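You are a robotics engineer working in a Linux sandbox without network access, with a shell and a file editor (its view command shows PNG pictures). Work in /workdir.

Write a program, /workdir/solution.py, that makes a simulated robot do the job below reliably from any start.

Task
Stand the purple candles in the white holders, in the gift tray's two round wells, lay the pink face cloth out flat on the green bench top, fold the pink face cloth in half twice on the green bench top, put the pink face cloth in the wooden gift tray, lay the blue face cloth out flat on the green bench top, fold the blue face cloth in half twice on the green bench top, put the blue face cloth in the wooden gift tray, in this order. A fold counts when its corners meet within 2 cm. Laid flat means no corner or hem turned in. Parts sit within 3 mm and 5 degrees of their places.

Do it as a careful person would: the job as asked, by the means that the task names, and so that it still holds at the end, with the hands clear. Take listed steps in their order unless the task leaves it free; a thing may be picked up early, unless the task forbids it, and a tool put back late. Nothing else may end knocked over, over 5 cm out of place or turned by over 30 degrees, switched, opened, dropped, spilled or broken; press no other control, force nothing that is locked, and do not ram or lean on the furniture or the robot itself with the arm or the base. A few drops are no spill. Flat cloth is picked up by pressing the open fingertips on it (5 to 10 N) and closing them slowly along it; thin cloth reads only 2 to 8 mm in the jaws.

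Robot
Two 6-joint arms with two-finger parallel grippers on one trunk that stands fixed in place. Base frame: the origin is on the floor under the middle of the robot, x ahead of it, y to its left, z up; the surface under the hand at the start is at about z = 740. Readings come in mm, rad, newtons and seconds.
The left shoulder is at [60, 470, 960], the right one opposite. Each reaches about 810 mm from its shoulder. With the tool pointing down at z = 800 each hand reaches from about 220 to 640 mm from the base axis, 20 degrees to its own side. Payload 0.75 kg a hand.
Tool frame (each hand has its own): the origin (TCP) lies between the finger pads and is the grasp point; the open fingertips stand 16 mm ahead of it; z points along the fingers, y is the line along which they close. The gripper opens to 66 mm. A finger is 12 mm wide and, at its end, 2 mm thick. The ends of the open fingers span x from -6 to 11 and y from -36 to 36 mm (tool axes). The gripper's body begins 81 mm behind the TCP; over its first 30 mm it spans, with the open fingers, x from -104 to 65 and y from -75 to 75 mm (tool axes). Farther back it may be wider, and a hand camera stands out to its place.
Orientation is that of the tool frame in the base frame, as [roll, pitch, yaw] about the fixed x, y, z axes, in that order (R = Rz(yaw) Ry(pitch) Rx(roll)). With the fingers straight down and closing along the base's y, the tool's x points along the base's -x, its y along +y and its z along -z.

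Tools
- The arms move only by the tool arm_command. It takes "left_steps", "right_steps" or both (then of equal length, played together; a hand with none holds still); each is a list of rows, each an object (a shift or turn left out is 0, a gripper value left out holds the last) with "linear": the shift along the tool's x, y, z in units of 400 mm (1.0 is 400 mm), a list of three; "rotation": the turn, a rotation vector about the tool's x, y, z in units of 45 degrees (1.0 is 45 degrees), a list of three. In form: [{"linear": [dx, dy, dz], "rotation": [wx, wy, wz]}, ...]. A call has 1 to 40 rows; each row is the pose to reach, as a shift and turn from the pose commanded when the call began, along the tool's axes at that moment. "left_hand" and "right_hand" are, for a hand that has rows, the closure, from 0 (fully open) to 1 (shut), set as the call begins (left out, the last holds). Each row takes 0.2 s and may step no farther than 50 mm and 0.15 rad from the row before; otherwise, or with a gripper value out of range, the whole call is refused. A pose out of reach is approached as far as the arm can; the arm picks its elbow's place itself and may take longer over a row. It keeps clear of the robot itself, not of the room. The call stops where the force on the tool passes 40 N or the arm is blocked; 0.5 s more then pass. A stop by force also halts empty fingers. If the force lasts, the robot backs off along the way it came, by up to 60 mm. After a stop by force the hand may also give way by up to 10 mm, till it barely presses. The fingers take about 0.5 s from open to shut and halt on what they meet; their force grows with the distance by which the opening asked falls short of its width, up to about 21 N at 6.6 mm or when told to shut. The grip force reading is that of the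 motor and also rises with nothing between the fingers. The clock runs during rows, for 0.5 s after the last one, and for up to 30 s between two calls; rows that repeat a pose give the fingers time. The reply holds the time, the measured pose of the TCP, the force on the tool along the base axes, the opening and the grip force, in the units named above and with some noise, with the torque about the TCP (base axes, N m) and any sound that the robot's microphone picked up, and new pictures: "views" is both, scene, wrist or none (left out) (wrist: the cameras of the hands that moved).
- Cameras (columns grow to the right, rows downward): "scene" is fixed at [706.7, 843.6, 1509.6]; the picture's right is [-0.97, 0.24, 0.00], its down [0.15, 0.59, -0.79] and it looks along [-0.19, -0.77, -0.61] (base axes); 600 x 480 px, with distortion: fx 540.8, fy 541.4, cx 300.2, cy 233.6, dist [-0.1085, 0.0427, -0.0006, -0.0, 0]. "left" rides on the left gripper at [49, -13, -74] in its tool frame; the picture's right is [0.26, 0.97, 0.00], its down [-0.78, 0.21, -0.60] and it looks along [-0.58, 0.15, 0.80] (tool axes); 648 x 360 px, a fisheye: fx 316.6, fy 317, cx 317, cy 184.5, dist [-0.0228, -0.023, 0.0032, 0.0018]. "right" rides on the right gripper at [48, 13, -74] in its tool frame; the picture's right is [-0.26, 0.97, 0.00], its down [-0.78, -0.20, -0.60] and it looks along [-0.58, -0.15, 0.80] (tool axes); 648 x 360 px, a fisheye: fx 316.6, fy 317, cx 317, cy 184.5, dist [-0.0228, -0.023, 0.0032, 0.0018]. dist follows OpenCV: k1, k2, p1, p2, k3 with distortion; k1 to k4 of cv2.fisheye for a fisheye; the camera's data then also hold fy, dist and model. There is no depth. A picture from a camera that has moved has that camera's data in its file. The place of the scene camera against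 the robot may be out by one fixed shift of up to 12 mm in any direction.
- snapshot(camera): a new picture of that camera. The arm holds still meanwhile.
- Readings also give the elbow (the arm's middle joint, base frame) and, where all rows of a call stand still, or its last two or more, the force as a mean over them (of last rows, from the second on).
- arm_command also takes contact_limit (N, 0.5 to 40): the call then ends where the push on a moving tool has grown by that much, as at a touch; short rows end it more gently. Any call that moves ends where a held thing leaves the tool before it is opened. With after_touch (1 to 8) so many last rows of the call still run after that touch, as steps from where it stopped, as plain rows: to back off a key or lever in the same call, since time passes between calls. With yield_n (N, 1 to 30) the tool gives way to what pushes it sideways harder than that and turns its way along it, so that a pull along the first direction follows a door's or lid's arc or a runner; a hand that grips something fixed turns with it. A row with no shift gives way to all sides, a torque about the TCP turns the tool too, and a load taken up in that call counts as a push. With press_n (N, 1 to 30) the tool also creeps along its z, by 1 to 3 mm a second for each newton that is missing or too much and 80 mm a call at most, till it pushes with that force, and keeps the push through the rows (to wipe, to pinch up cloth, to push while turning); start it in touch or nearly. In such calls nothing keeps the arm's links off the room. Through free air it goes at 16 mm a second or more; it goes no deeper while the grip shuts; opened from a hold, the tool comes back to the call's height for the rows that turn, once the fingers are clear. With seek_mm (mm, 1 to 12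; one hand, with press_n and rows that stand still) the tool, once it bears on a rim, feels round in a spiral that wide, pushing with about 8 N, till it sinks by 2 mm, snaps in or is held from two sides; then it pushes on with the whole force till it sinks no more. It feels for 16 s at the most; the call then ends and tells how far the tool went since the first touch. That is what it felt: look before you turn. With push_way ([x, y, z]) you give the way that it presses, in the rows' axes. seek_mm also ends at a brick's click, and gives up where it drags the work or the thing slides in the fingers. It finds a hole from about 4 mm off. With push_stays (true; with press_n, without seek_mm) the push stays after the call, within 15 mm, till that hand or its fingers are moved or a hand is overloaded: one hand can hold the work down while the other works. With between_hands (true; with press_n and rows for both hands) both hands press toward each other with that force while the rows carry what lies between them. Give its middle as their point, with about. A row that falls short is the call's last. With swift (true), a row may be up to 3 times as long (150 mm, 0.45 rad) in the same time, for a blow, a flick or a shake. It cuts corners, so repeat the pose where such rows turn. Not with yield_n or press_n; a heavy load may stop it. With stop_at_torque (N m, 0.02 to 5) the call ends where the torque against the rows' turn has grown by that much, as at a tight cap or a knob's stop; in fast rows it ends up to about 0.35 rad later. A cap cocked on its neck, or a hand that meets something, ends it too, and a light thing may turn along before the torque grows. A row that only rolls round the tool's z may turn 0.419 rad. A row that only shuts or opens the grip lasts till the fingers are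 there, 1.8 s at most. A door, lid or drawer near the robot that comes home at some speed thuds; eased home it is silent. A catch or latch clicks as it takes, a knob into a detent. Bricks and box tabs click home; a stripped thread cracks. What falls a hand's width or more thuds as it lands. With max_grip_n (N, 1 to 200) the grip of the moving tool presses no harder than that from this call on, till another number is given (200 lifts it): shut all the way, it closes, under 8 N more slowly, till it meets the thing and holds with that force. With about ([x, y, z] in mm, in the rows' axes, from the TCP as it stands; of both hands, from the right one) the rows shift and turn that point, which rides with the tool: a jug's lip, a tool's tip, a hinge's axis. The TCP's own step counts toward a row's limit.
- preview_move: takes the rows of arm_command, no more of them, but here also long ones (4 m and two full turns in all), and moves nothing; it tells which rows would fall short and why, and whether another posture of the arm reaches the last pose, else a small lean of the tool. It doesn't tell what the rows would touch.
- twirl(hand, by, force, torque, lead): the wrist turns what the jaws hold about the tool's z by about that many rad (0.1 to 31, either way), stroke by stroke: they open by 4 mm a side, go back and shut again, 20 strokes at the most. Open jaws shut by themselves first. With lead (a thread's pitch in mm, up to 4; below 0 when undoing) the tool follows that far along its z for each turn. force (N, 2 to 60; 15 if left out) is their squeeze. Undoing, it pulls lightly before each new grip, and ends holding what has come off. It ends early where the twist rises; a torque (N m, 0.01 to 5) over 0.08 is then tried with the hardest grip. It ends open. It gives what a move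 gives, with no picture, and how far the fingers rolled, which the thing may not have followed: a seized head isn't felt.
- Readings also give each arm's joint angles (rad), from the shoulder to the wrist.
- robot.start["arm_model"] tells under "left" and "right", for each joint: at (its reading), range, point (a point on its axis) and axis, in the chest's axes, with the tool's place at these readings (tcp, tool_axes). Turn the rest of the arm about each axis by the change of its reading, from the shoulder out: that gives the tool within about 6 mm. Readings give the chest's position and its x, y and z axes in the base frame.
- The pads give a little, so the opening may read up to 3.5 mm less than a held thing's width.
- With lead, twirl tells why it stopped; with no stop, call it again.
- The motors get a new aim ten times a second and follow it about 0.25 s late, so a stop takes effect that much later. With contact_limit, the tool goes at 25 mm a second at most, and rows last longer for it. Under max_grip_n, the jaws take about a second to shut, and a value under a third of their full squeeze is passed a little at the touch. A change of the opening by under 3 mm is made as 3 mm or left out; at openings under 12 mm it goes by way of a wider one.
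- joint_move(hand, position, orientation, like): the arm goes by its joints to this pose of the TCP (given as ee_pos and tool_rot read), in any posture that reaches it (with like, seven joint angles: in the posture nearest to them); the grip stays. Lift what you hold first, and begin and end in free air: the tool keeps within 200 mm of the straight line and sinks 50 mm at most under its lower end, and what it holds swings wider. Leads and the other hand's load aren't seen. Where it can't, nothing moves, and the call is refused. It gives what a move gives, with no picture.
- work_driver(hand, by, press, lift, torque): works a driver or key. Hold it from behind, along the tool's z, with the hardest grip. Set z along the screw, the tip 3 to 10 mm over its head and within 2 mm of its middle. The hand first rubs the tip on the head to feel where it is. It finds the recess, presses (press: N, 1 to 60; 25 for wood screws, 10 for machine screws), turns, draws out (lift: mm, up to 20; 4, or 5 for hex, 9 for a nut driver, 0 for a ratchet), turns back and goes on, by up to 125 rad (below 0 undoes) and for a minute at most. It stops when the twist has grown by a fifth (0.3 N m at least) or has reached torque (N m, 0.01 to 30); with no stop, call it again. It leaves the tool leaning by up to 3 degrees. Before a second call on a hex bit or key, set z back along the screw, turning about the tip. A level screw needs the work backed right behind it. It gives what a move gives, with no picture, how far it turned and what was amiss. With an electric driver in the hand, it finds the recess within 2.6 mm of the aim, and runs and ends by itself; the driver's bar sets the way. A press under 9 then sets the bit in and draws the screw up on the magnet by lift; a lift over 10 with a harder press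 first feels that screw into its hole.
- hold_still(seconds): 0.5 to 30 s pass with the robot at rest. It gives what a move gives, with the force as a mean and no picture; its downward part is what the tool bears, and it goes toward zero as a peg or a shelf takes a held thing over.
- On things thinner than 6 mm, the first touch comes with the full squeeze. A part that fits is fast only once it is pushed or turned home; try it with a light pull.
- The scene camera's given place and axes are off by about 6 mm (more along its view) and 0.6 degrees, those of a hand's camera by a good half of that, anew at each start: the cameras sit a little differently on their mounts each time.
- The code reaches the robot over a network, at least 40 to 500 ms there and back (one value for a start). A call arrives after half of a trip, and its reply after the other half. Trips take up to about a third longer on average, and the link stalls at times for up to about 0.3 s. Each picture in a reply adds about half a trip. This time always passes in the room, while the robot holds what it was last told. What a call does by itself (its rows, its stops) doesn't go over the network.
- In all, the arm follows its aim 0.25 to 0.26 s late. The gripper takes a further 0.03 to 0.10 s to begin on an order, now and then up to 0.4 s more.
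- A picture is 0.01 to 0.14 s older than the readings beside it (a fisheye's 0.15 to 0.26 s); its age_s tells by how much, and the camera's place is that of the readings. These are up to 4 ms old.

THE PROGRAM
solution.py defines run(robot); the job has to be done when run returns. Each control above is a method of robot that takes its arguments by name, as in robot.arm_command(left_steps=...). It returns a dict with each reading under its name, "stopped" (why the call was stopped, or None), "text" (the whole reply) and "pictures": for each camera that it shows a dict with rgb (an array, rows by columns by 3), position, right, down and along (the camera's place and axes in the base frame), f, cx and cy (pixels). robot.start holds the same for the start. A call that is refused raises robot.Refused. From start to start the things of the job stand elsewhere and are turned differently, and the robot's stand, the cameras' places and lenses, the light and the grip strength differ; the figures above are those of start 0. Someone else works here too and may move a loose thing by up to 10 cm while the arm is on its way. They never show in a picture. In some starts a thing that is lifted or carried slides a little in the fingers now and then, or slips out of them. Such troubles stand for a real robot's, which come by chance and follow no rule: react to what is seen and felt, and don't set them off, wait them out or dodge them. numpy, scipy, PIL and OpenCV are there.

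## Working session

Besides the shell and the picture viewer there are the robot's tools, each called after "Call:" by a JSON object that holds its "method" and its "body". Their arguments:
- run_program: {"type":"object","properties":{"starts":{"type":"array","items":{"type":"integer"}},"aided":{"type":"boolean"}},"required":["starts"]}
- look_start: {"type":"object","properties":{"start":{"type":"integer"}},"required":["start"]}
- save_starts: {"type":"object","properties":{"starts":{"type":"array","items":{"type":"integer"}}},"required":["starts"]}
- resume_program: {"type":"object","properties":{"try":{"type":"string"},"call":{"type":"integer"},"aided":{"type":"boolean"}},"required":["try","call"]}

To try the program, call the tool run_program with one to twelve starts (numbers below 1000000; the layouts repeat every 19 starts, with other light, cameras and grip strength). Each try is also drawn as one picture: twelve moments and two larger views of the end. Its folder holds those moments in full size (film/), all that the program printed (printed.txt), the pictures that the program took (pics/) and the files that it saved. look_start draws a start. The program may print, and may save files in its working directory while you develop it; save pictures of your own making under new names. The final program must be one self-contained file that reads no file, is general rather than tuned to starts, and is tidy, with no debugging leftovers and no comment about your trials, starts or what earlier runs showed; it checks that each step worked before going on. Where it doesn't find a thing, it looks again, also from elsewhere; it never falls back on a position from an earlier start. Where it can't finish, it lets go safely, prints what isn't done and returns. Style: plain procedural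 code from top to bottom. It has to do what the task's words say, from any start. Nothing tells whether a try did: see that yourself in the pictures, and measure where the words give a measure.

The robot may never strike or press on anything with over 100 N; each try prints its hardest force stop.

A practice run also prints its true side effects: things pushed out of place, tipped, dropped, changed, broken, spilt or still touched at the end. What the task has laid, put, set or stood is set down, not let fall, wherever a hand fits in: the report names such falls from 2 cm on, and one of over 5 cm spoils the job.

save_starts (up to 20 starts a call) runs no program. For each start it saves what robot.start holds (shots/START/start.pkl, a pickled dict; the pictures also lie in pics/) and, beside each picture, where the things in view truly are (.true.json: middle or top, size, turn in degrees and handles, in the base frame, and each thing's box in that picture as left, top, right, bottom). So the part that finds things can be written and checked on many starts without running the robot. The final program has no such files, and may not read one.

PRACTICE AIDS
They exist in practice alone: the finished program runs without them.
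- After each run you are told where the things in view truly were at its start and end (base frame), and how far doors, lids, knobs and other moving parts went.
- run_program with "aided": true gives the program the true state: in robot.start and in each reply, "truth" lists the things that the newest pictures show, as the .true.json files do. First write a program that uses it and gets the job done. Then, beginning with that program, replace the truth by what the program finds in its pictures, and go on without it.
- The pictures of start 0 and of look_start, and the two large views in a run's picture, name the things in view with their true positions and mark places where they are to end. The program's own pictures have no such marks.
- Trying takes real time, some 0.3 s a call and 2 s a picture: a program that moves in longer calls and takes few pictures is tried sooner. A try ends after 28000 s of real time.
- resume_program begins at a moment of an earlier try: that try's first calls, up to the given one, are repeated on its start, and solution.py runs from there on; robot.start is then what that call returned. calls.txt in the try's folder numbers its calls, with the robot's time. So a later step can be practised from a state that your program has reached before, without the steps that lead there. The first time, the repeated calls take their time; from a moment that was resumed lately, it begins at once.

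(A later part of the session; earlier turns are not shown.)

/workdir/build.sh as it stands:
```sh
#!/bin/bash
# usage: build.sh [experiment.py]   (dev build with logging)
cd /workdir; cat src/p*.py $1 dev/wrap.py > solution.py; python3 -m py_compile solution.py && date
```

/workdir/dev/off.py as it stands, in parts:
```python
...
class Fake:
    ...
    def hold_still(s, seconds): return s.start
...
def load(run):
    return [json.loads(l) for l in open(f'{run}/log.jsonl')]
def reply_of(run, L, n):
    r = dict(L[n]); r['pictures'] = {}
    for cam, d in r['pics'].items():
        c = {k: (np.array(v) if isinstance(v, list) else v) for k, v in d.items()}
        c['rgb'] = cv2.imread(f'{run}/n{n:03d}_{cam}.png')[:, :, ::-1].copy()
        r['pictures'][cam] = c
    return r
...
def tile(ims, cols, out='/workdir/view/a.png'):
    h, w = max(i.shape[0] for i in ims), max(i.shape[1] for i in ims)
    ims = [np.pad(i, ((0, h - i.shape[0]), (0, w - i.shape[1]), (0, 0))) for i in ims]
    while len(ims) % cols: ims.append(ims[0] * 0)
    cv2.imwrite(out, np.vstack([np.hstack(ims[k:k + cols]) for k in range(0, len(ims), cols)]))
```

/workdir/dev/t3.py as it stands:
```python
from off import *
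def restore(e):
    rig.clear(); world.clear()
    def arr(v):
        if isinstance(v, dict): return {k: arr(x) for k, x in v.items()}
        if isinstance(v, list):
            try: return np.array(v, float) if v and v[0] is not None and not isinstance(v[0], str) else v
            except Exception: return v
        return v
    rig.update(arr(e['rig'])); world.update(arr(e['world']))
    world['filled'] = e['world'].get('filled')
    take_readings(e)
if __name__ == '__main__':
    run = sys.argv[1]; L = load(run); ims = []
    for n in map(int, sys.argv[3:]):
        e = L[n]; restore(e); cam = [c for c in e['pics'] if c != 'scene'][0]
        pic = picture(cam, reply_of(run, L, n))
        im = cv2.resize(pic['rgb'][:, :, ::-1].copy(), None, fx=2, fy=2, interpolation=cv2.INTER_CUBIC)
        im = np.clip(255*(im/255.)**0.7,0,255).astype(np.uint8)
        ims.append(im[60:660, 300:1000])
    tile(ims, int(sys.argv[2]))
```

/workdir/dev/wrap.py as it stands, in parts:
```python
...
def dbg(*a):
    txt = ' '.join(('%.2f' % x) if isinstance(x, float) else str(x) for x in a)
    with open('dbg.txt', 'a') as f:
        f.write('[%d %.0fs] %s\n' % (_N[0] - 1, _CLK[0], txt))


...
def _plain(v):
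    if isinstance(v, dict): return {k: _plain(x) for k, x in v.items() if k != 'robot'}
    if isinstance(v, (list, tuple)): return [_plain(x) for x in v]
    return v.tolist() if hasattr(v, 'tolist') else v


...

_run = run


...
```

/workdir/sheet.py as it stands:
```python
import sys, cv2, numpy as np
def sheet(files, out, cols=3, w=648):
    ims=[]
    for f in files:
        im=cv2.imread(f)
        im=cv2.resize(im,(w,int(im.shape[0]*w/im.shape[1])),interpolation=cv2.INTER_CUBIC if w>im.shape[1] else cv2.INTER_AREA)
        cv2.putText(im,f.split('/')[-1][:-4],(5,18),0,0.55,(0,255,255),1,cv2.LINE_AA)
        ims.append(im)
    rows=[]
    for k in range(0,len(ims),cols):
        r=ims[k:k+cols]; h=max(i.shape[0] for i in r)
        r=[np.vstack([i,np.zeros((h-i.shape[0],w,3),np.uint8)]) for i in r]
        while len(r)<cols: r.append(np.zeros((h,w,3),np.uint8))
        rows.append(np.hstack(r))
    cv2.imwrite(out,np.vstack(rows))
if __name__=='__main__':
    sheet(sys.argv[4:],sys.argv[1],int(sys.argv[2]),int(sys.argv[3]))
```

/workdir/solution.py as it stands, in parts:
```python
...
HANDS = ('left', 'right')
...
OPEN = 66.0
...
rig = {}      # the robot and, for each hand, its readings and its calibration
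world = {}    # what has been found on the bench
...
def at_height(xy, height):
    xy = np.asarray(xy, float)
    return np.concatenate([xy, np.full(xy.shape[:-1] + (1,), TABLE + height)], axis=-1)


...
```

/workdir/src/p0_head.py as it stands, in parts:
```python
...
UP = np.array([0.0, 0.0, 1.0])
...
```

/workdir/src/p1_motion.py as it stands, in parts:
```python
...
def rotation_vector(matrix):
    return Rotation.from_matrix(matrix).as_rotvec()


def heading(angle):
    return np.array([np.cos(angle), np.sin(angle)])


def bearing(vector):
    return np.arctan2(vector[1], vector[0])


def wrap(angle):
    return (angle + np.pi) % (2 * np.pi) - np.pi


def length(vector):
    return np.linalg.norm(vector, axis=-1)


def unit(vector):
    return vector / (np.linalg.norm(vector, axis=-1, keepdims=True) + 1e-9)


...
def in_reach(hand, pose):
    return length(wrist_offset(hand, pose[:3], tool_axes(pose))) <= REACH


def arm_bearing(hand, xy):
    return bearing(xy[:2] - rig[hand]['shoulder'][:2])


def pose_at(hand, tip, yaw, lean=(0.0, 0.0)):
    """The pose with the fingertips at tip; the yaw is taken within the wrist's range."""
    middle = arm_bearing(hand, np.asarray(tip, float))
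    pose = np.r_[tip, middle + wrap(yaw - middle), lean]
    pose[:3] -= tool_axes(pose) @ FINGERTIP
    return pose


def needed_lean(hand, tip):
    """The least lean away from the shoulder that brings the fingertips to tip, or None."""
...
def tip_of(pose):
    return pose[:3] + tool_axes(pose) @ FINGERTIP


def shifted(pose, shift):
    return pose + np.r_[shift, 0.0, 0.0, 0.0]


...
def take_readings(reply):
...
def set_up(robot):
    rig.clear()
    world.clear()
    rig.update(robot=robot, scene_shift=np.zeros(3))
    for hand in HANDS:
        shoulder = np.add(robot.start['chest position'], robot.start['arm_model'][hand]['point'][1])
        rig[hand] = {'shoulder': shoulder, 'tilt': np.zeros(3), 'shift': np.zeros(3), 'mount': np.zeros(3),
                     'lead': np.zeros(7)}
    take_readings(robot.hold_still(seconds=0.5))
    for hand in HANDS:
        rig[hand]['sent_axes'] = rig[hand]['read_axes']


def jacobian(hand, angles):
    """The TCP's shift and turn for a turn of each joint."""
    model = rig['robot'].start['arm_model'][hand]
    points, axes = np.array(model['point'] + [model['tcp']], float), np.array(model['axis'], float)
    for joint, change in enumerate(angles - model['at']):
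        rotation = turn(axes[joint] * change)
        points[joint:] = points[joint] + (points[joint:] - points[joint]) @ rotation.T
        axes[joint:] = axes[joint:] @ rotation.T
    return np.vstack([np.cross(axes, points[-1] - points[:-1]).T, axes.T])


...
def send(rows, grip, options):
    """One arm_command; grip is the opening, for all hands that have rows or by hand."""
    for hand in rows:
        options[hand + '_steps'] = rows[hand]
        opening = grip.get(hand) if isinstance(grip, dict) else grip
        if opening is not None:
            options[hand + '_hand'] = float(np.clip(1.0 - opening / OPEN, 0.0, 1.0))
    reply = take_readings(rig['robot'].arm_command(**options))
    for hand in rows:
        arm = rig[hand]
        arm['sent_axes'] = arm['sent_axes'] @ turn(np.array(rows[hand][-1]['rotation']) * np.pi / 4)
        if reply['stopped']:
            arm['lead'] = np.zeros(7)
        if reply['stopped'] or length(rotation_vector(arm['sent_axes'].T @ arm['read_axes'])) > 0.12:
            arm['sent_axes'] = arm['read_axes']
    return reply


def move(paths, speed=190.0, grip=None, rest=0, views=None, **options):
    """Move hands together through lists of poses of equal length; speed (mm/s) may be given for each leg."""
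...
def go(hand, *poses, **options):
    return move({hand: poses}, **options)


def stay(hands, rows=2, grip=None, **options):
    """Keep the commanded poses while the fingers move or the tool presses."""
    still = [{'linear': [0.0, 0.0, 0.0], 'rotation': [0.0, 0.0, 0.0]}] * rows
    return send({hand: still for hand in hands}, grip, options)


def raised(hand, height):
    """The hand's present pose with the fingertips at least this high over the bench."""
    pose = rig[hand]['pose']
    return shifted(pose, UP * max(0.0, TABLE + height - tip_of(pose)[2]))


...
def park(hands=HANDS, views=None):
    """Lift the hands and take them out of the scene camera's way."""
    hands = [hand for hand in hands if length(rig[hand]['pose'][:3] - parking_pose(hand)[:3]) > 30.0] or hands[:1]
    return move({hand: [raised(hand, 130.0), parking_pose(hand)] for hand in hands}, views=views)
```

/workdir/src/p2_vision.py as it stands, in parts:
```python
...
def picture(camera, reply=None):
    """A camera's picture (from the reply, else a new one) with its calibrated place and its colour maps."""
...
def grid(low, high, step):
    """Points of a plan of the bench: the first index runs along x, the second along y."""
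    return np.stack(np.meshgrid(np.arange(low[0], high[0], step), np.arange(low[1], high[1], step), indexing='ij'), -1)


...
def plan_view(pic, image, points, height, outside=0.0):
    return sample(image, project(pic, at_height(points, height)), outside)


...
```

```bash
cd /workdir; python3 - <<'EOF'
s=open('src/p1_motion.py').read()
s=s.replace("""        if reply['stopped']:
            arm['lead'] = np.zeros(7)
        if reply['stopped'] or length(rotation_vector(arm['sent_axes'].T @ arm['read_axes'])) > 0.12:
            arm['sent_axes'] = arm['read_axes']
""","""        if 'measured' in (reply['stopped'] or '') or length(rotation_vector(arm['sent_axes'].T @ arm['read_axes'])) > 0.12:
            arm['sent_axes'], arm['lead'] = arm['read_axes'], np.zeros(7)
""")
s=s.replace("""    model = rig['robot'].start['arm_model'][hand]
    points""","""    model = rig[hand]['model']
    points""")
s=s.replace("""        shoulder = np.add(robot.start['chest position'], robot.start['arm_model'][hand]['point'][1])
        rig[hand] = {'shoulder': shoulder, 'tilt': np.zeros(3), 'shift': np.zeros(3), 'mount': np.zeros(3),
                     'lead': np.zeros(7)}""","""        model = robot.start['arm_model'][hand]
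        rig[hand] = {'model': model, 'shoulder': np.add(robot.start['chest position'], model['point'][1]),
                     'tilt': np.zeros(3), 'shift': np.zeros(3), 'mount': np.zeros(3), 'lead': np.zeros(7)}""")
open('src/p1_motion.py','w').write(s)
s=open('dev/wrap.py').read()
s=s.replace("""if k != 'robot'}""","""if k not in ('robot', 'model_')}""")
s=s.replace("""_run = run
""",'''def _arr(v):
    if isinstance(v, dict): return {k: (x if k == 'model' else _arr(x)) for k, x in v.items()}
    if isinstance(v, list):
        try: return np.array(v, float) if v and v[0] is not None and not isinstance(v[0], str) else v
        except Exception: return v
    return v


def resume(robot):
    rig.clear(); world.clear()
    rig.update(_arr(STATE['rig'])); world.update(_arr(STATE['world'])); rig['robot'] = robot
    for h in HANDS:
        rig[h]['model'] = STATE['model'][h]; rig[h]['lead'] = np.zeros(7)
    take_readings(robot.hold_still(seconds=0.5))
    for h in HANDS: rig[h]['sent_axes'] = rig[h]['read_axes']


def tell(name='pink', tag=''):
    t = TRUTH[name]; c = np.array(t['own_corners'])
    dbg('TRUTH', tag, name, c.astype(int).tolist(), 'sides', length(c - np.roll(c, -1, 0)).round().tolist(), {k: v for k, v in t.items() if k in ('lies_open', 'top_z')})
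    return c


_run = run
''')
open('dev/wrap.py','w').write(s)
open('build.sh','w').write('''#!/bin/bash
# usage: build.sh experiment.py [run call]   (dev build with logging)
cd /workdir; cat src/p*.py $1 dev/wrap.py > solution.py
if [ -n "$2" ]; then python3 - "$2" "$3" >> solution.py <<'PY'
import sys, json, pickle
run, n = 'runs/' + sys.argv[1], int(sys.argv[2])
L = [json.loads(l) for l in open(run + '/log.jsonl')]
e = [x for x in L[:n + 1] if 'rig' in x][-1]
s = int(run.split('start')[1].split('_')[0])
model = e['rig']['left'].get('model') and {h: e['rig'][h]['model'] for h in ('left', 'right')} or pickle.load(open(f'shots/{s % 19}/start.pkl', 'rb'))['arm_model']
print('STATE = ' + repr({'rig': e['rig'], 'world': e['world'], 'model': model}))
PY
fi
python3 -m py_compile solution.py && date
''')
EOF
cat > dev/c1.py <<'EOF'
def closing_yaw(hand, xy, across):
    yaw = bearing(across) + np.pi / 2
    return yaw + np.pi * (np.cos(yaw - arm_bearing(hand, xy)) < 0)


def pinch(hand, xy, yaw, opening=50.0, press=7.0, height=8.0):
    lean = needed_lean(hand, at_height(xy, 0.0))
    go(hand, raised(hand, 110.0), pose_at(hand, at_height(xy, 110.0), yaw, lean), grip=opening)
    go(hand, pose_at(hand, at_height(xy, 50.0), yaw, lean), rest=1, views='wrist')
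    go(hand, pose_at(hand, at_height(xy, height), yaw, lean), speed=100.0)
    r = stay([hand], 6, press_n=press, views='wrist')
    dbg('pressed', tip_of(rig[hand]['pose']), r[hand + '_wrist_force'])
    r = stay([hand], 6, grip=0.0, press_n=press, views='wrist')
    dbg('closed', tip_of(rig[hand]['pose']), r[hand + '_wrist_force'], rig[hand]['width'])


def run(robot):
    resume(robot)
    robot.snapshot(camera='scene')
    c = tell()
    mid = np.array(TRUTH['pink']['centre'])[:2] if 'centre' in TRUTH['pink'] else c.mean(0)[:2]
    go('left', pose_at('left', at_height(mid - [60, 0], 240.0), 0.0, (0.3, 0.0)), rest=2, views='wrist', grip=OPEN)
    out = unit(c[3, :2] - mid)
    xy = c[3, :2] - 15 * out
    yaw = closing_yaw('left', xy, out)
    pinch('left', xy, yaw)
    go('left', raised('left', 100.0), rest=1, views='both'); tell()
    go('left', pose_at('left', [400, 280, 1150], yaw), rest=4, views='both'); tell()
    dbg(tip_of(rig['left']['pose']), rig['left']['width'])
    go('right', pose_at('right', [330, -60, 980], 1.2, 0.9 * heading(1.2)), rest=2, views='wrist', grip=OPEN)
    park(['right'])
    go('left', pose_at('left', [330, 20, 1130], yaw - 0.8, (0.1, -0.2)), pose_at('left', [330, 50, 1020], yaw - 0.8, (0.1, -0.1)), pose_at('left', [380, 330, 770], yaw - 0.8), pose_at('left', [385, 370, 750], yaw - 0.8), rest=1, views='both'); tell()
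    stay(['left'], 2, grip=50.0)
    go('left', raised('left', 100.0), pose_at('left', [300, 200, 1000], 0.0, (0.3, 0.0)), rest=2, views='wrist', grip=OPEN); tell()
    park(views='scene'); tell()
EOF
tail -3 runs/006_start0/calls.txt; wc -l runs/006_start0/log.jsonl; ./build.sh dev/c1.py 006_start0 116
```

```text
114 188.3 s arm_command
115 189.9 s arm_command
116 192.2 s arm_command
117 runs/006_start0/log.jsonl
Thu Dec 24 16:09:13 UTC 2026
```

Call:
{"method": "resume_program", "body": {"try": "006_start0", "call": 116, "aided": true}}

```text
start 0: the program ran to its end; ended at 235 s after 16 calls; force stops 0; side effects: none; picture: runs/008_start0/film.png
truly, at the start (base frame, mm): white votive holder middle [331.0, 32.0, 764.0], turned -83.0 degrees; purple votive candle middle [387.0, 139.0, 774.0], turned 161.0 degrees; white votive holder middle [456.0, -109.0, 764.0], turned 68.0 degrees; purple votive candle middle [367.0, -56.0, 774.0], turned 115.0 degrees; pink face cloth middle [356.0, 273.0, 757.0], its own corners [[355.0, 360.0, 743.0], [314.0, 243.0, 743.0], [354.0, 227.0, 757.0], [446.0, 385.0, 743.0]], 44% lying open; green bench top top [599.0, -5.0, 740.0], turned -90.0 degrees; wooden gift tray top [526.0, -290.0, 745.0], turned -90.0 degrees; blue face cloth middle [626.0, 234.0, 768.0], its own corners [[625.0, 303.0, 743.0], [617.0, 196.0, 744.0], [596.0, 134.0, 743.0], [679.0, 230.0, 754.0]], 20% lying open; wooden gift tray middle [494.0, -290.0, 757.0], turned -90.0 degrees; lantern knob middle [359.0, 490.0, 754.0], turned 90.0 degrees; cream pillar candle middle [359.0, 565.0, 778.0], turned -90.0 degrees; lantern roof middle [519.0, 555.0, 776.0], turned -90.0 degrees
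truly, at the end (base frame, mm): white votive holder middle [330.0, -332.0, 769.0], turned -146.0 degrees; purple votive candle middle [330.0, -247.0, 785.0], turned 82.0 degrees; white votive holder middle [329.0, -248.0, 769.0], turned 16.0 degrees; purple votive candle middle [330.0, -332.0, 785.0], turned 61.0 degrees; pink face cloth middle [359.0, 221.0, 748.0], its own corners [[351.0, 233.0, 743.0], [332.0, 52.0, 743.0], [346.0, 138.0, 751.0], [377.0, 380.0, 775.0]], 61% lying open; green bench top top [599.0, -5.0, 740.0], turned -90.0 degrees; wooden gift tray top [527.0, -289.0, 745.0], turned -90.0 degrees; blue face cloth middle [626.0, 234.0, 768.0], its own corners [[625.0, 303.0, 743.0], [617.0, 196.0, 744.0], [596.0, 134.0, 743.0], [679.0, 230.0, 754.0]], 20% lying open; lantern knob middle [359.0, 490.0, 754.0], turned 90.0 degrees; cream pillar candle middle [359.0, 565.0, 778.0], turned -90.0 degrees; brass candle cup middle [359.0, 645.0, 756.0], turned -90.0 degrees; wooden gift tray middle [495.0, -289.0, 757.0], turned -90.0 degrees; lantern roof middle [519.0, 555.0, 776.0], turned -90.0 degrees; red t-shirt middle [505.0, -638.0, 771.0], its own corners (two of the hem, then the upper outer ends) [[434.0, -640.0, 741.0], [496.0, -639.0, 742.0], [534.0, -734.0, 741.0], [447.0, -558.0, 746.0]], the middle of its top edge [588.0, -636.0, 743.0], 19% lying open
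real 79 s
```

```bash
cd /workdir; cat runs/008_start0/dbg.txt; python3 sheet.py view/a.png 3 640 runs/008_start0/n*.png
```

```text
[2 193s] TRUTH  pink [[355, 360, 743], [314, 243, 743], [354, 227, 757], [446, 385, 743]] sides [124.0, 45.0, 183.0, 94.0] {'top_z': 797.0, 'lies_open': 0.44}
[7 203s] pressed [436.5 372.  745.1] [-2.8, -0.3, 7.8]
[8 206s] closed [435.8 367.7 745.5] [-3.0, -1.4, 11.8] 4.50
[9 207s] TRUTH  pink [[343, 379, 743], [314, 243, 743], [463, 166, 743], [438, 375, 840]] sides [139.0, 168.0, 232.0, 136.0] {'top_z': 851.0, 'lies_open': 0.52}
[10 210s] TRUTH  pink [[387, 345, 932], [416, 260, 811], [415, 226, 931], [402, 277, 1150]] sides [151.0, 125.0, 225.0, 229.0] {'top_z': 1161.0, 'lies_open': 0.16}
[10 210s] [ 404.3  274.2 1149.1] 3.60
[13 226s] TRUTH  pink [[351, 233, 743], [332, 52, 743], [346, 138, 751], [383, 374, 753]] sides [182.0, 87.0, 239.0, 145.0] {'top_z': 766.0, 'lies_open': 0.61}
[15 233s] TRUTH  pink [[351, 233, 743], [332, 52, 743], [346, 138, 751], [377, 380, 775]] sides [182.0, 87.0, 245.0, 153.0] {'top_z': 775.0, 'lies_open': 0.61}
[16 235s] TRUTH  pink [[351, 233, 743], [332, 52, 743], [346, 138, 751], [377, 380, 775]] sides [182.0, 87.0, 245.0, 153.0] {'top_z': 775.0, 'lies_open': 0.61}
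```

View /workdir/view/a.png

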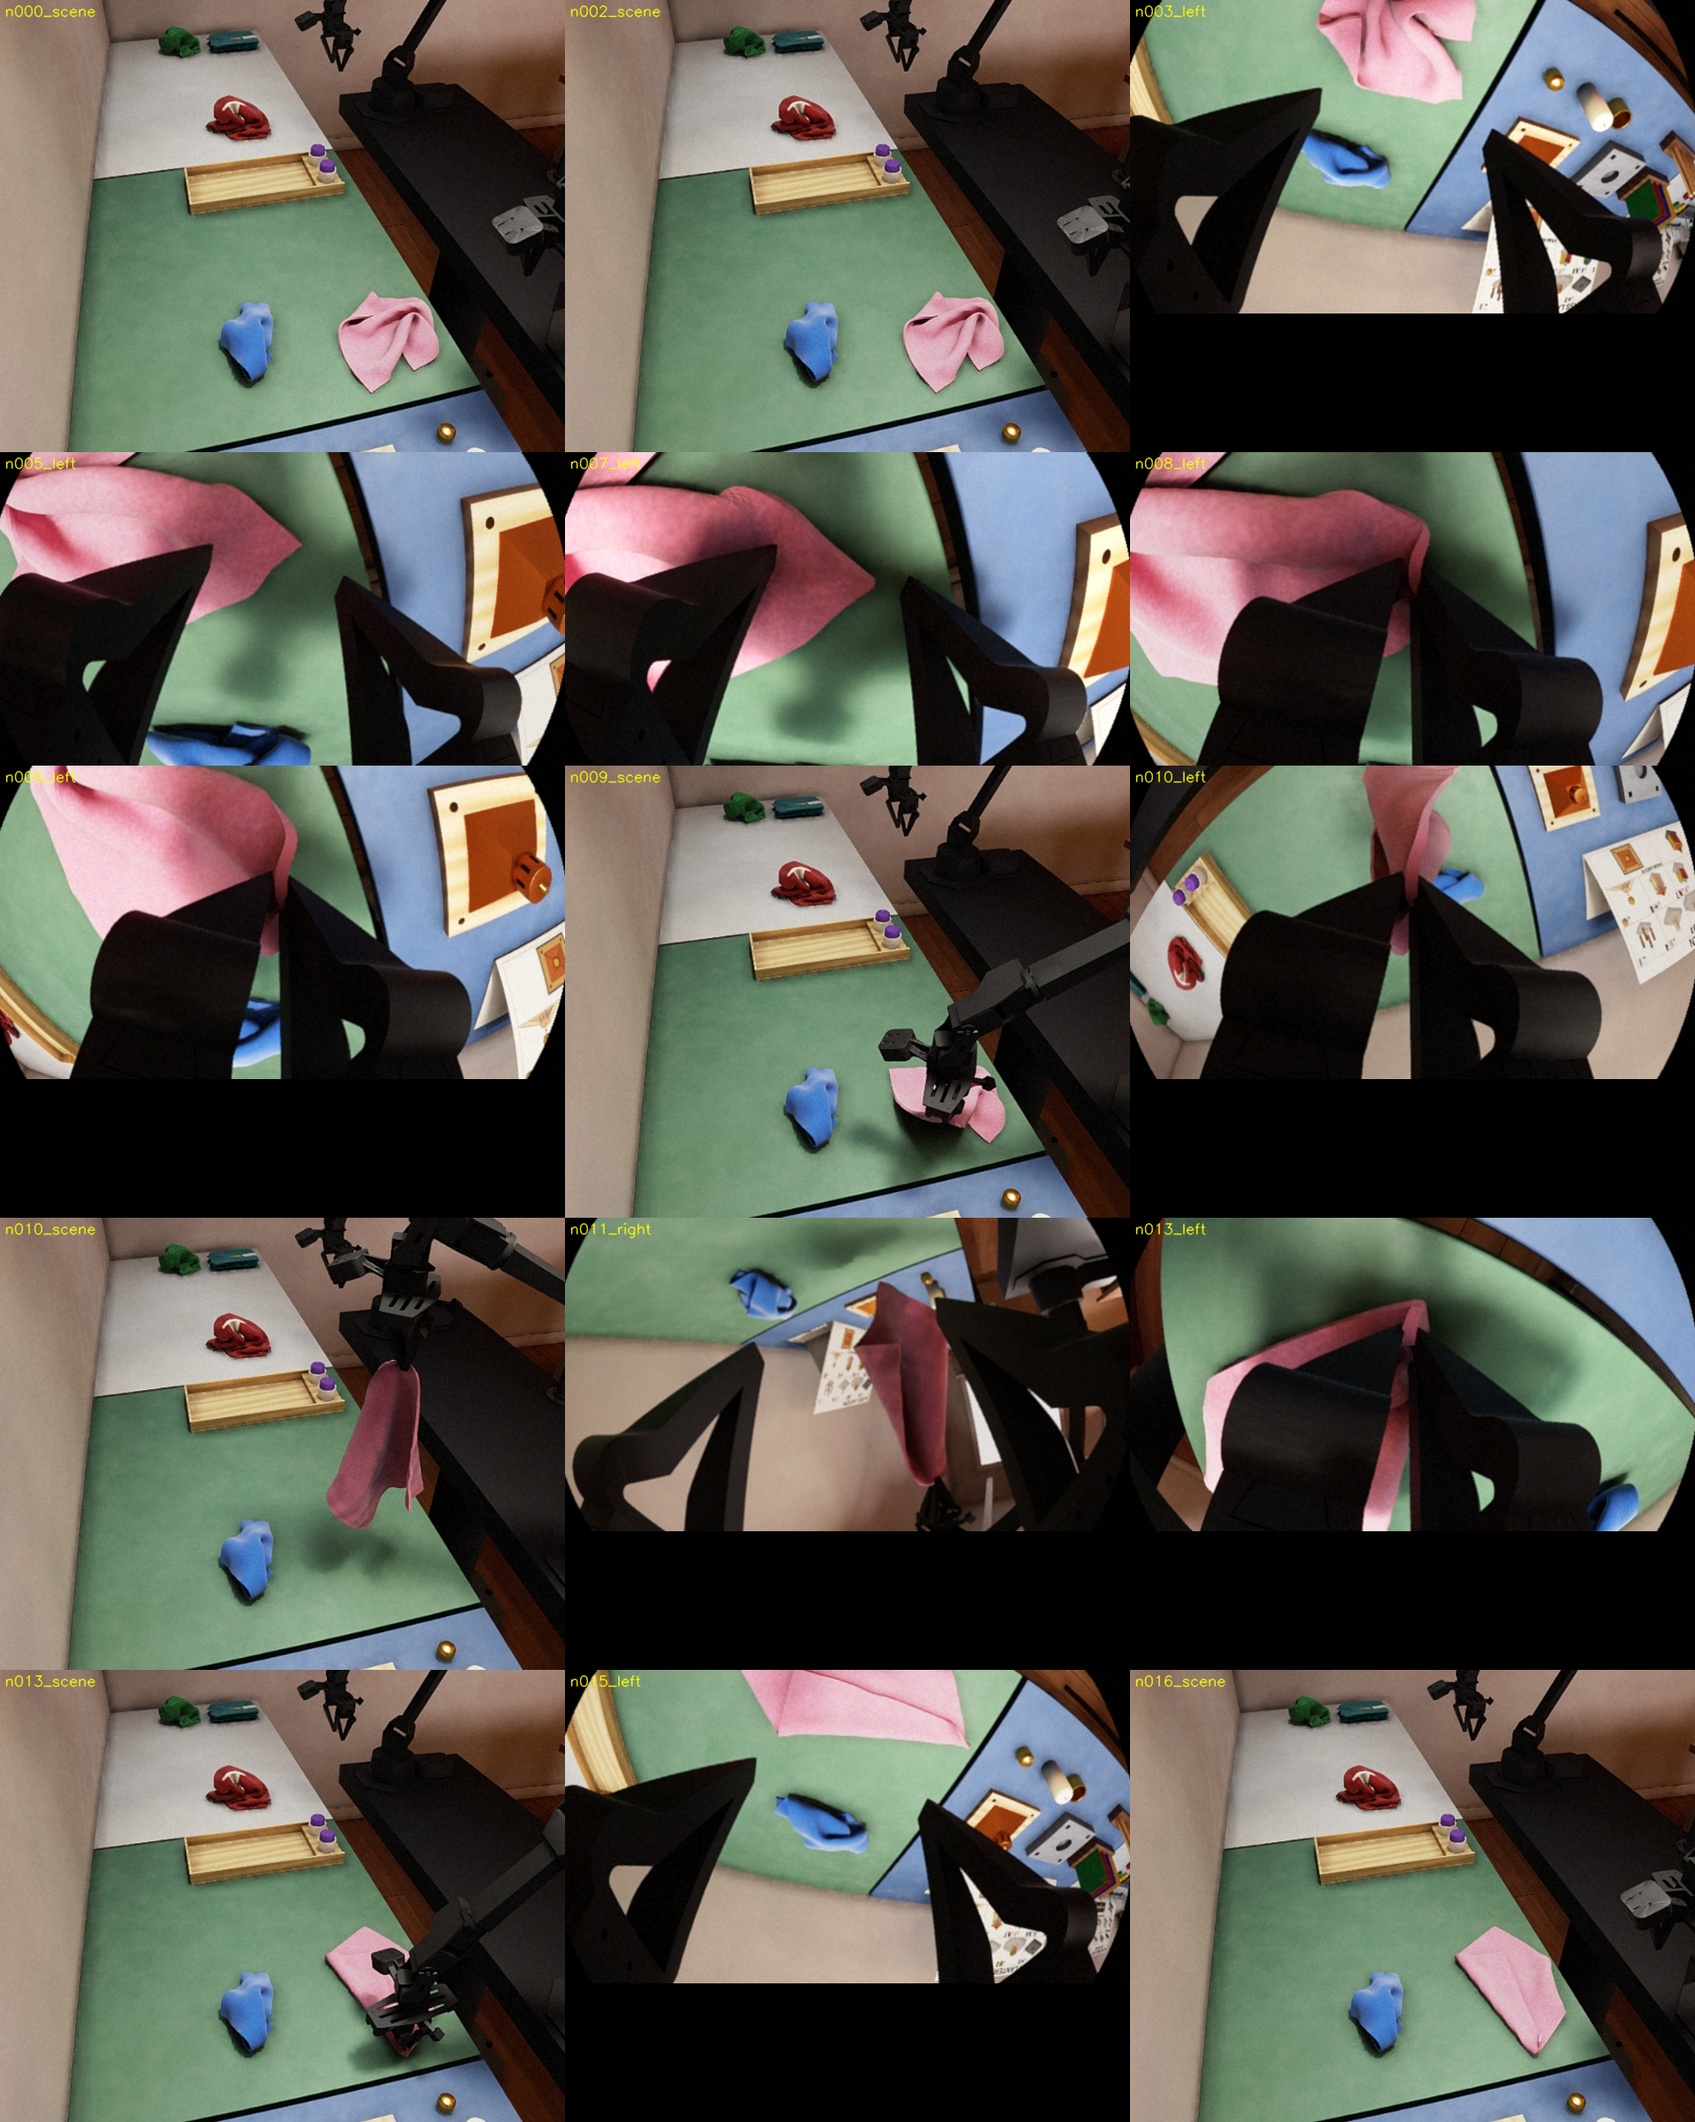

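```bash
cd /workdir/dev; cat > t7.py <<'EOF'
from t3 import *
def plan(run,L,n,cam,low=(230,-250),high=(730,450),step=1.0,h=4.0):
    restore(L[n]); pic=picture(cam,reply_of(run,L,n))
    pts=grid(low,high,step)
    im=plan_view(pic,pic['rgb'][:,:,::-1].astype(np.float32),pts,h).astype(np.uint8)
    for t in L[n].get('truth') or []:
        if 'face cloth' in t['name']:
            for k,c in enumerate(t['own_corners']):
                p=(int((c[1]-low[1])/step),int((c[0]-low[0])/step)); cv2.circle(im,p,3,(0,255,255) if c[2]<746 else (0,0,255),1)
    cv2.putText(im,'%s %d'%(run[-11:],n),(5,15),0,.5,(0,255,255),1)
    return im
if __name__=='__main__':
    run=sys.argv[1];L=load(run)
    tile([plan(run,L,int(a[:-1]),{'s':'scene','l':'left','r':'right'}[a[-1]]) for a in sys.argv[3:]],int(sys.argv[2]))
EOF
python3 t7.py ../runs/008_start0 2 2s 3l 16s 15l; tail -3 ../runs/008_start0/calls.txt
```

```text
130 227.9 s arm_command
131 232.6 s arm_command
132 234.9 s arm_command
```

View /workdir/view/a.png

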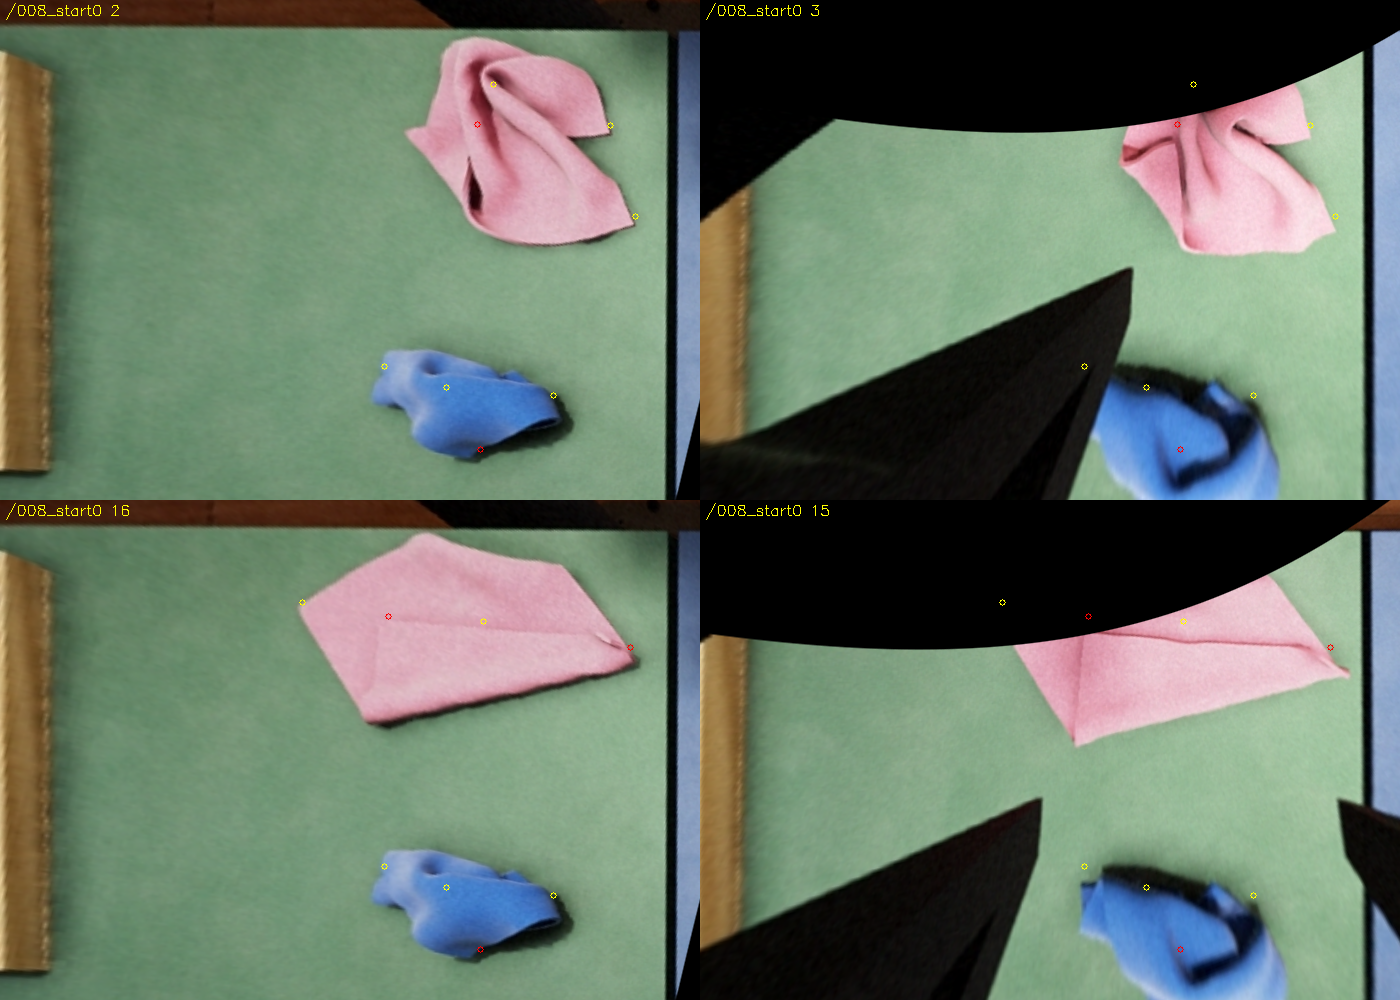

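```bash
cd /workdir; cat > dev/c0.py <<'EOF'
def pinch_pose(hand, tip, across, least=0.0):
    """Fingers close along `across`; the tool leans only about that line."""
    yaw = bearing(across) + np.pi / 2
    yaw += np.pi * (np.cos(yaw - arm_bearing(hand, tip)) < 0)
    for lean in np.arange(least, 1.0, 0.04):
        pose = pose_at(hand, tip, yaw, lean * heading(yaw))
        if in_reach(hand, pose):
            return pose
    return None


def pinch(grasps, opening=50.0, depth=9.0):
    poses = {h: pinch_pose(h, at_height(xy, 0.0), across) for h, (xy, across) in grasps.items()}
    dbg('pinch', poses)
    up = lambda z: {h: [shifted(p, UP * z)] for h, p in poses.items()}
    move({h: [raised(h, 110.0), shifted(p, UP * 100.0)] for h, p in poses.items()}, grip=opening)
    move(up(35.0), rest=1, views='wrist')
    r = move({h: [shifted(p, UP * 12.0), shifted(p, UP * -depth)] for h, p in poses.items()}, speed=[100.0, 40.0], rest=1, views='wrist')
    for h in poses: dbg('pressed', h, tip_of(rig[h]['pose']), grasps[h][0], r[h + '_wrist_force'])
    r = stay(list(poses), 3, grip=0.0, views='wrist')
    for h in poses: dbg('closed', h, tip_of(rig[h]['pose']), r[h + '_wrist_force'], rig[h]['width'])


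def reach(hand, tip, yaw, lean=None):
    tip = np.asarray(tip, float)
    return pose_at(hand, tip, yaw, needed_lean(hand, tip) if lean is None else lean)


def near_yaw(hand, yaw):
    """yaw or yaw + pi, whichever is nearer the present one"""
    now = rig[hand]['pose'][3]
    return now + wrap(2 * (yaw - now)) / 2
EOF
cat dev/c0.py > dev/x.py; cat >> dev/x.py <<'EOF'


def run(robot):
    resume(robot)
    robot.snapshot(camera='scene')
    c = tell()
    D, V = np.array([332., 52.]), np.array([452., 120.])
    u = unit(V - D); out = np.array([u[1], -u[0]])
    pinch({'left': (D + 112 * u - 14 * out, out)})
    yaw = near_yaw('left', -np.pi / 2)
    go('left', raised('left', 120.0), reach('left', [330, 40, 1070], yaw), rest=3, views='both'); tell()
    go('left', reach('left', [290, 0, 1020], yaw), reach('left', [330, 0, 985], yaw), reach('left', [450, 0, 870], yaw), reach('left', [580, 0, 760], yaw), speed=150.0, rest=1, views='both'); tell()
    stay(['left'], 2, grip=50.0)
    park(views='scene'); tell()
EOF
./build.sh dev/x.py 008_start0 16
```

```text
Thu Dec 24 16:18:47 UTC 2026
```

Call:
{"method": "resume_program", "body": {"try": "008_start0", "call": 132, "aided": true}}

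```text
start 0: the program ran to its end; ended at 261 s after 10 calls; force stops 0; side effects: none; picture: runs/009_start0/film.png
truly, at the start (base frame, mm): white votive holder middle [331.0, 32.0, 764.0], turned -83.0 degrees; purple votive candle middle [387.0, 139.0, 774.0], turned 161.0 degrees; white votive holder middle [456.0, -109.0, 764.0], turned 68.0 degrees; purple votive candle middle [367.0, -56.0, 774.0], turned 115.0 degrees; pink face cloth middle [356.0, 273.0, 757.0], its own corners [[355.0, 360.0, 743.0], [314.0, 243.0, 743.0], [354.0, 227.0, 757.0], [446.0, 385.0, 743.0]], 44% lying open; green bench top top [599.0, -5.0, 740.0], turned -90.0 degrees; wooden gift tray top [526.0, -290.0, 745.0], turned -90.0 degrees; blue face cloth middle [626.0, 234.0, 768.0], its own corners [[625.0, 303.0, 743.0], [617.0, 196.0, 744.0], [596.0, 134.0, 743.0], [679.0, 230.0, 754.0]], 20% lying open; wooden gift tray middle [494.0, -290.0, 757.0], turned -90.0 degrees; lantern knob middle [359.0, 490.0, 754.0], turned 90.0 degrees; cream pillar candle middle [359.0, 565.0, 778.0], turned -90.0 degrees; lantern roof middle [519.0, 555.0, 776.0], turned -90.0 degrees
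truly, at the end (base frame, mm): white votive holder middle [330.0, -332.0, 769.0], turned -146.0 degrees; purple votive candle middle [330.0, -247.0, 785.0], turned 82.0 degrees; white votive holder middle [329.0, -248.0, 769.0], turned 16.0 degrees; purple votive candle middle [330.0, -332.0, 785.0], turned 61.0 degrees; pink face cloth middle [465.0, 0.0, 749.0], its own corners [[336.0, -73.0, 746.0], [573.0, -23.0, 743.0], [569.0, -51.0, 749.0], [326.0, 3.0, 757.0]], 50% lying open; green bench top top [599.0, -5.0, 740.0], turned -90.0 degrees; wooden gift tray top [527.0, -289.0, 745.0], turned -90.0 degrees; blue face cloth middle [626.0, 234.0, 768.0], its own corners [[625.0, 303.0, 743.0], [617.0, 196.0, 744.0], [596.0, 134.0, 743.0], [679.0, 230.0, 754.0]], 20% lying open; lantern knob middle [359.0, 490.0, 754.0], turned 90.0 degrees; cream pillar candle middle [359.0, 565.0, 778.0], turned -90.0 degrees; wooden gift tray middle [495.0, -289.0, 757.0], turned -90.0 degrees; lantern roof middle [519.0, 555.0, 776.0], turned -90.0 degrees; red t-shirt middle [505.0, -638.0, 771.0], its own corners (two of the hem, then the upper outer ends) [[434.0, -640.0, 741.0], [496.0, -639.0, 742.0], [534.0, -734.0, 741.0], [447.0, -558.0, 746.0]], the middle of its top edge [588.0, -636.0, 743.0], 19% lying open
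real 59 s
```

```bash
cd /workdir; cat runs/009_start0/dbg.txt; python3 sheet.py view/a.png 4 480 runs/009_start0/n0{0[3-9],1}*.png
```

```text
[2 236s] TRUTH  pink [[351, 233, 743], [332, 52, 743], [346, 138, 751], [377, 380, 775]] sides [182.0, 87.0, 245.0, 153.0] {'top_z': 775.0, 'lies_open': 0.61}
[2 236s] pinch {'left': array([425.2, 120.9, 756. ,   0.5,   0. ,   0. ])}
[5 243s] pressed left [425.3 116.1 747.7] [422.5 119.4] [-9.9, 10.6, 24.3]
[6 245s] closed left [430.1 112.8 747.3] [-4.3, 4.7, 20.5] 7.50
[7 249s] TRUTH  pink [[290, 7, 791], [384, 40, 983], [325, -9, 1032], [282, 74, 800]] sides [216.0, 91.0, 250.0, 68.0] {'top_z': 1061.0, 'lies_open': 0.14}
[8 253s] TRUTH  pink [[342, -74, 746], [584, -26, 743], [578, -49, 754], [329, 1, 757]] sides [247.0, 26.0, 254.0, 77.0] {'top_z': 770.0, 'lies_open': 0.48}
[10 260s] TRUTH  pink [[336, -73, 746], [573, -23, 743], [569, -51, 749], [326, 3, 757]] sides [242.0, 29.0, 249.0, 77.0] {'top_z': 768.0, 'lies_open': 0.5}
```

View /workdir/view/a.png

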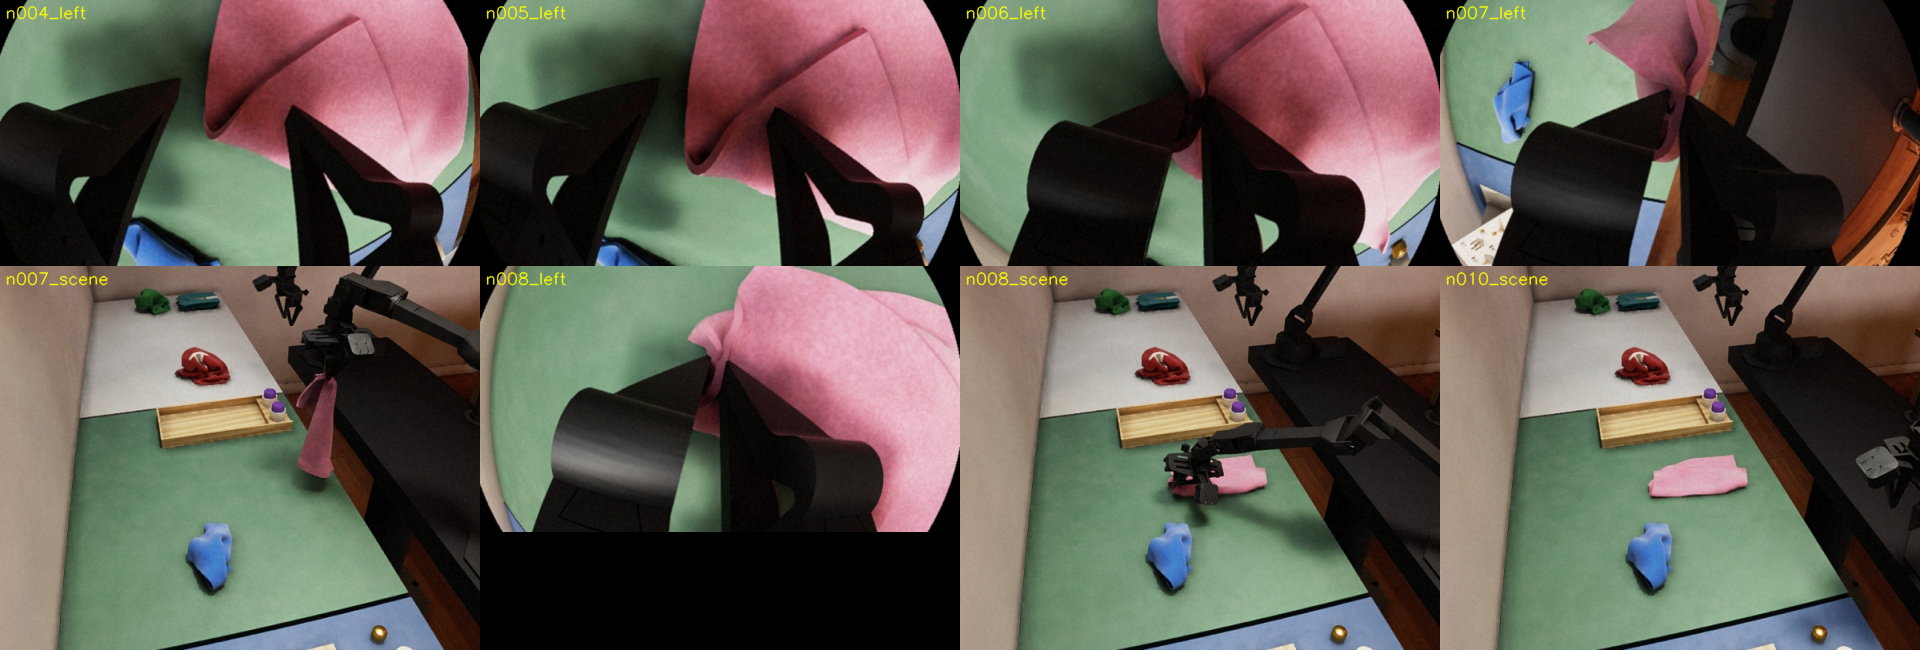

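```bash
cd /workdir; sed -i 's/def pinch(grasps, opening=50.0, depth=9.0)/def pinch(grasps, opening=40.0, depth=0.0)/' dev/c0.py; cat dev/c0.py > dev/x.py; cat >> dev/x.py <<'EOF'


def run(robot):
    resume(robot)
    robot.snapshot(camera='scene')
    c = tell()
    D, V = np.array([332., 52.]), np.array([452., 120.])
    u = unit(V - D); out = np.array([u[1], -u[0]])
    pinch({'left': (D + 75 * u - 10 * out, out)})
    yaw = near_yaw('left', -np.pi / 2)
    go('left', raised('left', 120.0), reach('left', [330, 40, 1070], yaw), rest=3, views='both'); tell()
    go('left', reach('left', [290, 0, 1030], yaw), reach('left', [330, 0, 995], yaw), reach('left', [450, 0, 880], yaw), reach('left', [590, 0, 760], yaw), speed=150.0, rest=1, views='both'); tell()
    stay(['left'], 2, grip=50.0)
    park(views='scene'); tell()
EOF
./build.sh dev/x.py 008_start0 16
```

```text
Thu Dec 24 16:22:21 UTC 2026
```

Call:
{"method": "resume_program", "body": {"try": "008_start0", "call": 132, "aided": true}}

```text
start 0: the program ran to its end; ended at 260 s after 10 calls; force stops 0; side effects: none; picture: runs/010_start0/film.png
truly, at the start (base frame, mm): white votive holder middle [331.0, 32.0, 764.0], turned -83.0 degrees; purple votive candle middle [387.0, 139.0, 774.0], turned 161.0 degrees; white votive holder middle [456.0, -109.0, 764.0], turned 68.0 degrees; purple votive candle middle [367.0, -56.0, 774.0], turned 115.0 degrees; pink face cloth middle [356.0, 273.0, 757.0], its own corners [[355.0, 360.0, 743.0], [314.0, 243.0, 743.0], [354.0, 227.0, 757.0], [446.0, 385.0, 743.0]], 44% lying open; green bench top top [599.0, -5.0, 740.0], turned -90.0 degrees; wooden gift tray top [526.0, -290.0, 745.0], turned -90.0 degrees; blue face cloth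 middle [626.0, 234.0, 768.0], its own corners [[625.0, 303.0, 743.0], [617.0, 196.0, 744.0], [596.0, 134.0, 743.0], [679.0, 230.0, 754.0]], 20% lying open; wooden gift tray middle [494.0, -290.0, 757.0], turned -90.0 degrees; lantern knob middle [359.0, 490.0, 754.0], turned 90.0 degrees; cream pillar candle middle [359.0, 565.0, 778.0], turned -90.0 degrees; lantern roof middle [519.0, 555.0, 776.0], turned -90.0 degrees
truly, at the end (base frame, mm): white votive holder middle [330.0, -332.0, 769.0], turned -146.0 degrees; purple votive candle middle [330.0, -247.0, 785.0], turned 82.0 degrees; white votive holder middle [329.0, -248.0, 769.0], turned 16.0 degrees; purple votive candle middle [330.0, -332.0, 785.0], turned 61.0 degrees; pink face cloth middle [462.0, 3.0, 751.0], its own corners [[373.0, -53.0, 743.0], [607.0, 24.0, 746.0], [470.0, -75.0, 754.0], [314.0, 87.0, 743.0]], 47% lying open; green bench top top [599.0, -5.0, 740.0], turned -90.0 degrees; wooden gift tray top [527.0, -289.0, 745.0], turned -90.0 degrees; blue face cloth middle [626.0, 234.0, 768.0], its own corners [[625.0, 303.0, 743.0], [617.0, 196.0, 744.0], [596.0, 134.0, 743.0], [679.0, 230.0, 754.0]], 20% lying open; lantern knob middle [359.0, 490.0, 754.0], turned 90.0 degrees; cream pillar candle middle [359.0, 565.0, 778.0], turned -90.0 degrees; wooden gift tray middle [495.0, -289.0, 757.0], turned -90.0 degrees; lantern roof middle [519.0, 555.0, 776.0], turned -90.0 degrees; red t-shirt middle [505.0, -638.0, 771.0], its own corners (two of the hem, then the upper outer ends) [[434.0, -640.0, 741.0], [496.0, -639.0, 742.0], [534.0, -734.0, 741.0], [447.0, -558.0, 746.0]], the middle of its top edge [588.0, -636.0, 743.0], 19% lying open
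real 46 s
```

```bash
cd /workdir; cat runs/010_start0/dbg.txt; python3 sheet.py view/a.png 4 480 runs/010_start0/n0{0[3-9],1}*.png
```

```text
[2 236s] TRUTH  pink [[351, 233, 743], [332, 52, 743], [346, 138, 751], [377, 380, 775]] sides [182.0, 87.0, 245.0, 153.0] {'top_z': 775.0, 'lies_open': 0.61}
[2 236s] pinch {'left': array([394.9,  99.2, 756. ,   0.5,   0. ,   0. ])}
[5 242s] pressed left [392.9  96.7 745.6] [392.3  97.7] [-0.4, 1.5, 11.3]
[6 244s] closed left [394.   96.  745.4] [-0.4, 1.1, 12.3] 4.50
[7 248s] TRUTH  pink [[318, 1, 825], [377, 40, 1056], [259, 14, 938], [391, 88, 783]] sides [242.0, 169.0, 217.0, 121.0] {'top_z': 1076.0, 'lies_open': 0.17}
[8 253s] TRUTH  pink [[374, -52, 743], [618, 14, 746], [473, -73, 757], [340, 76, 743]] sides [253.0, 169.0, 200.0, 132.0] {'top_z': 779.0, 'lies_open': 0.46}
[10 260s] TRUTH  pink [[373, -53, 743], [607, 24, 746], [470, -75, 754], [314, 87, 743]] sides [246.0, 169.0, 225.0, 152.0] {'top_z': 772.0, 'lies_open': 0.47}
```

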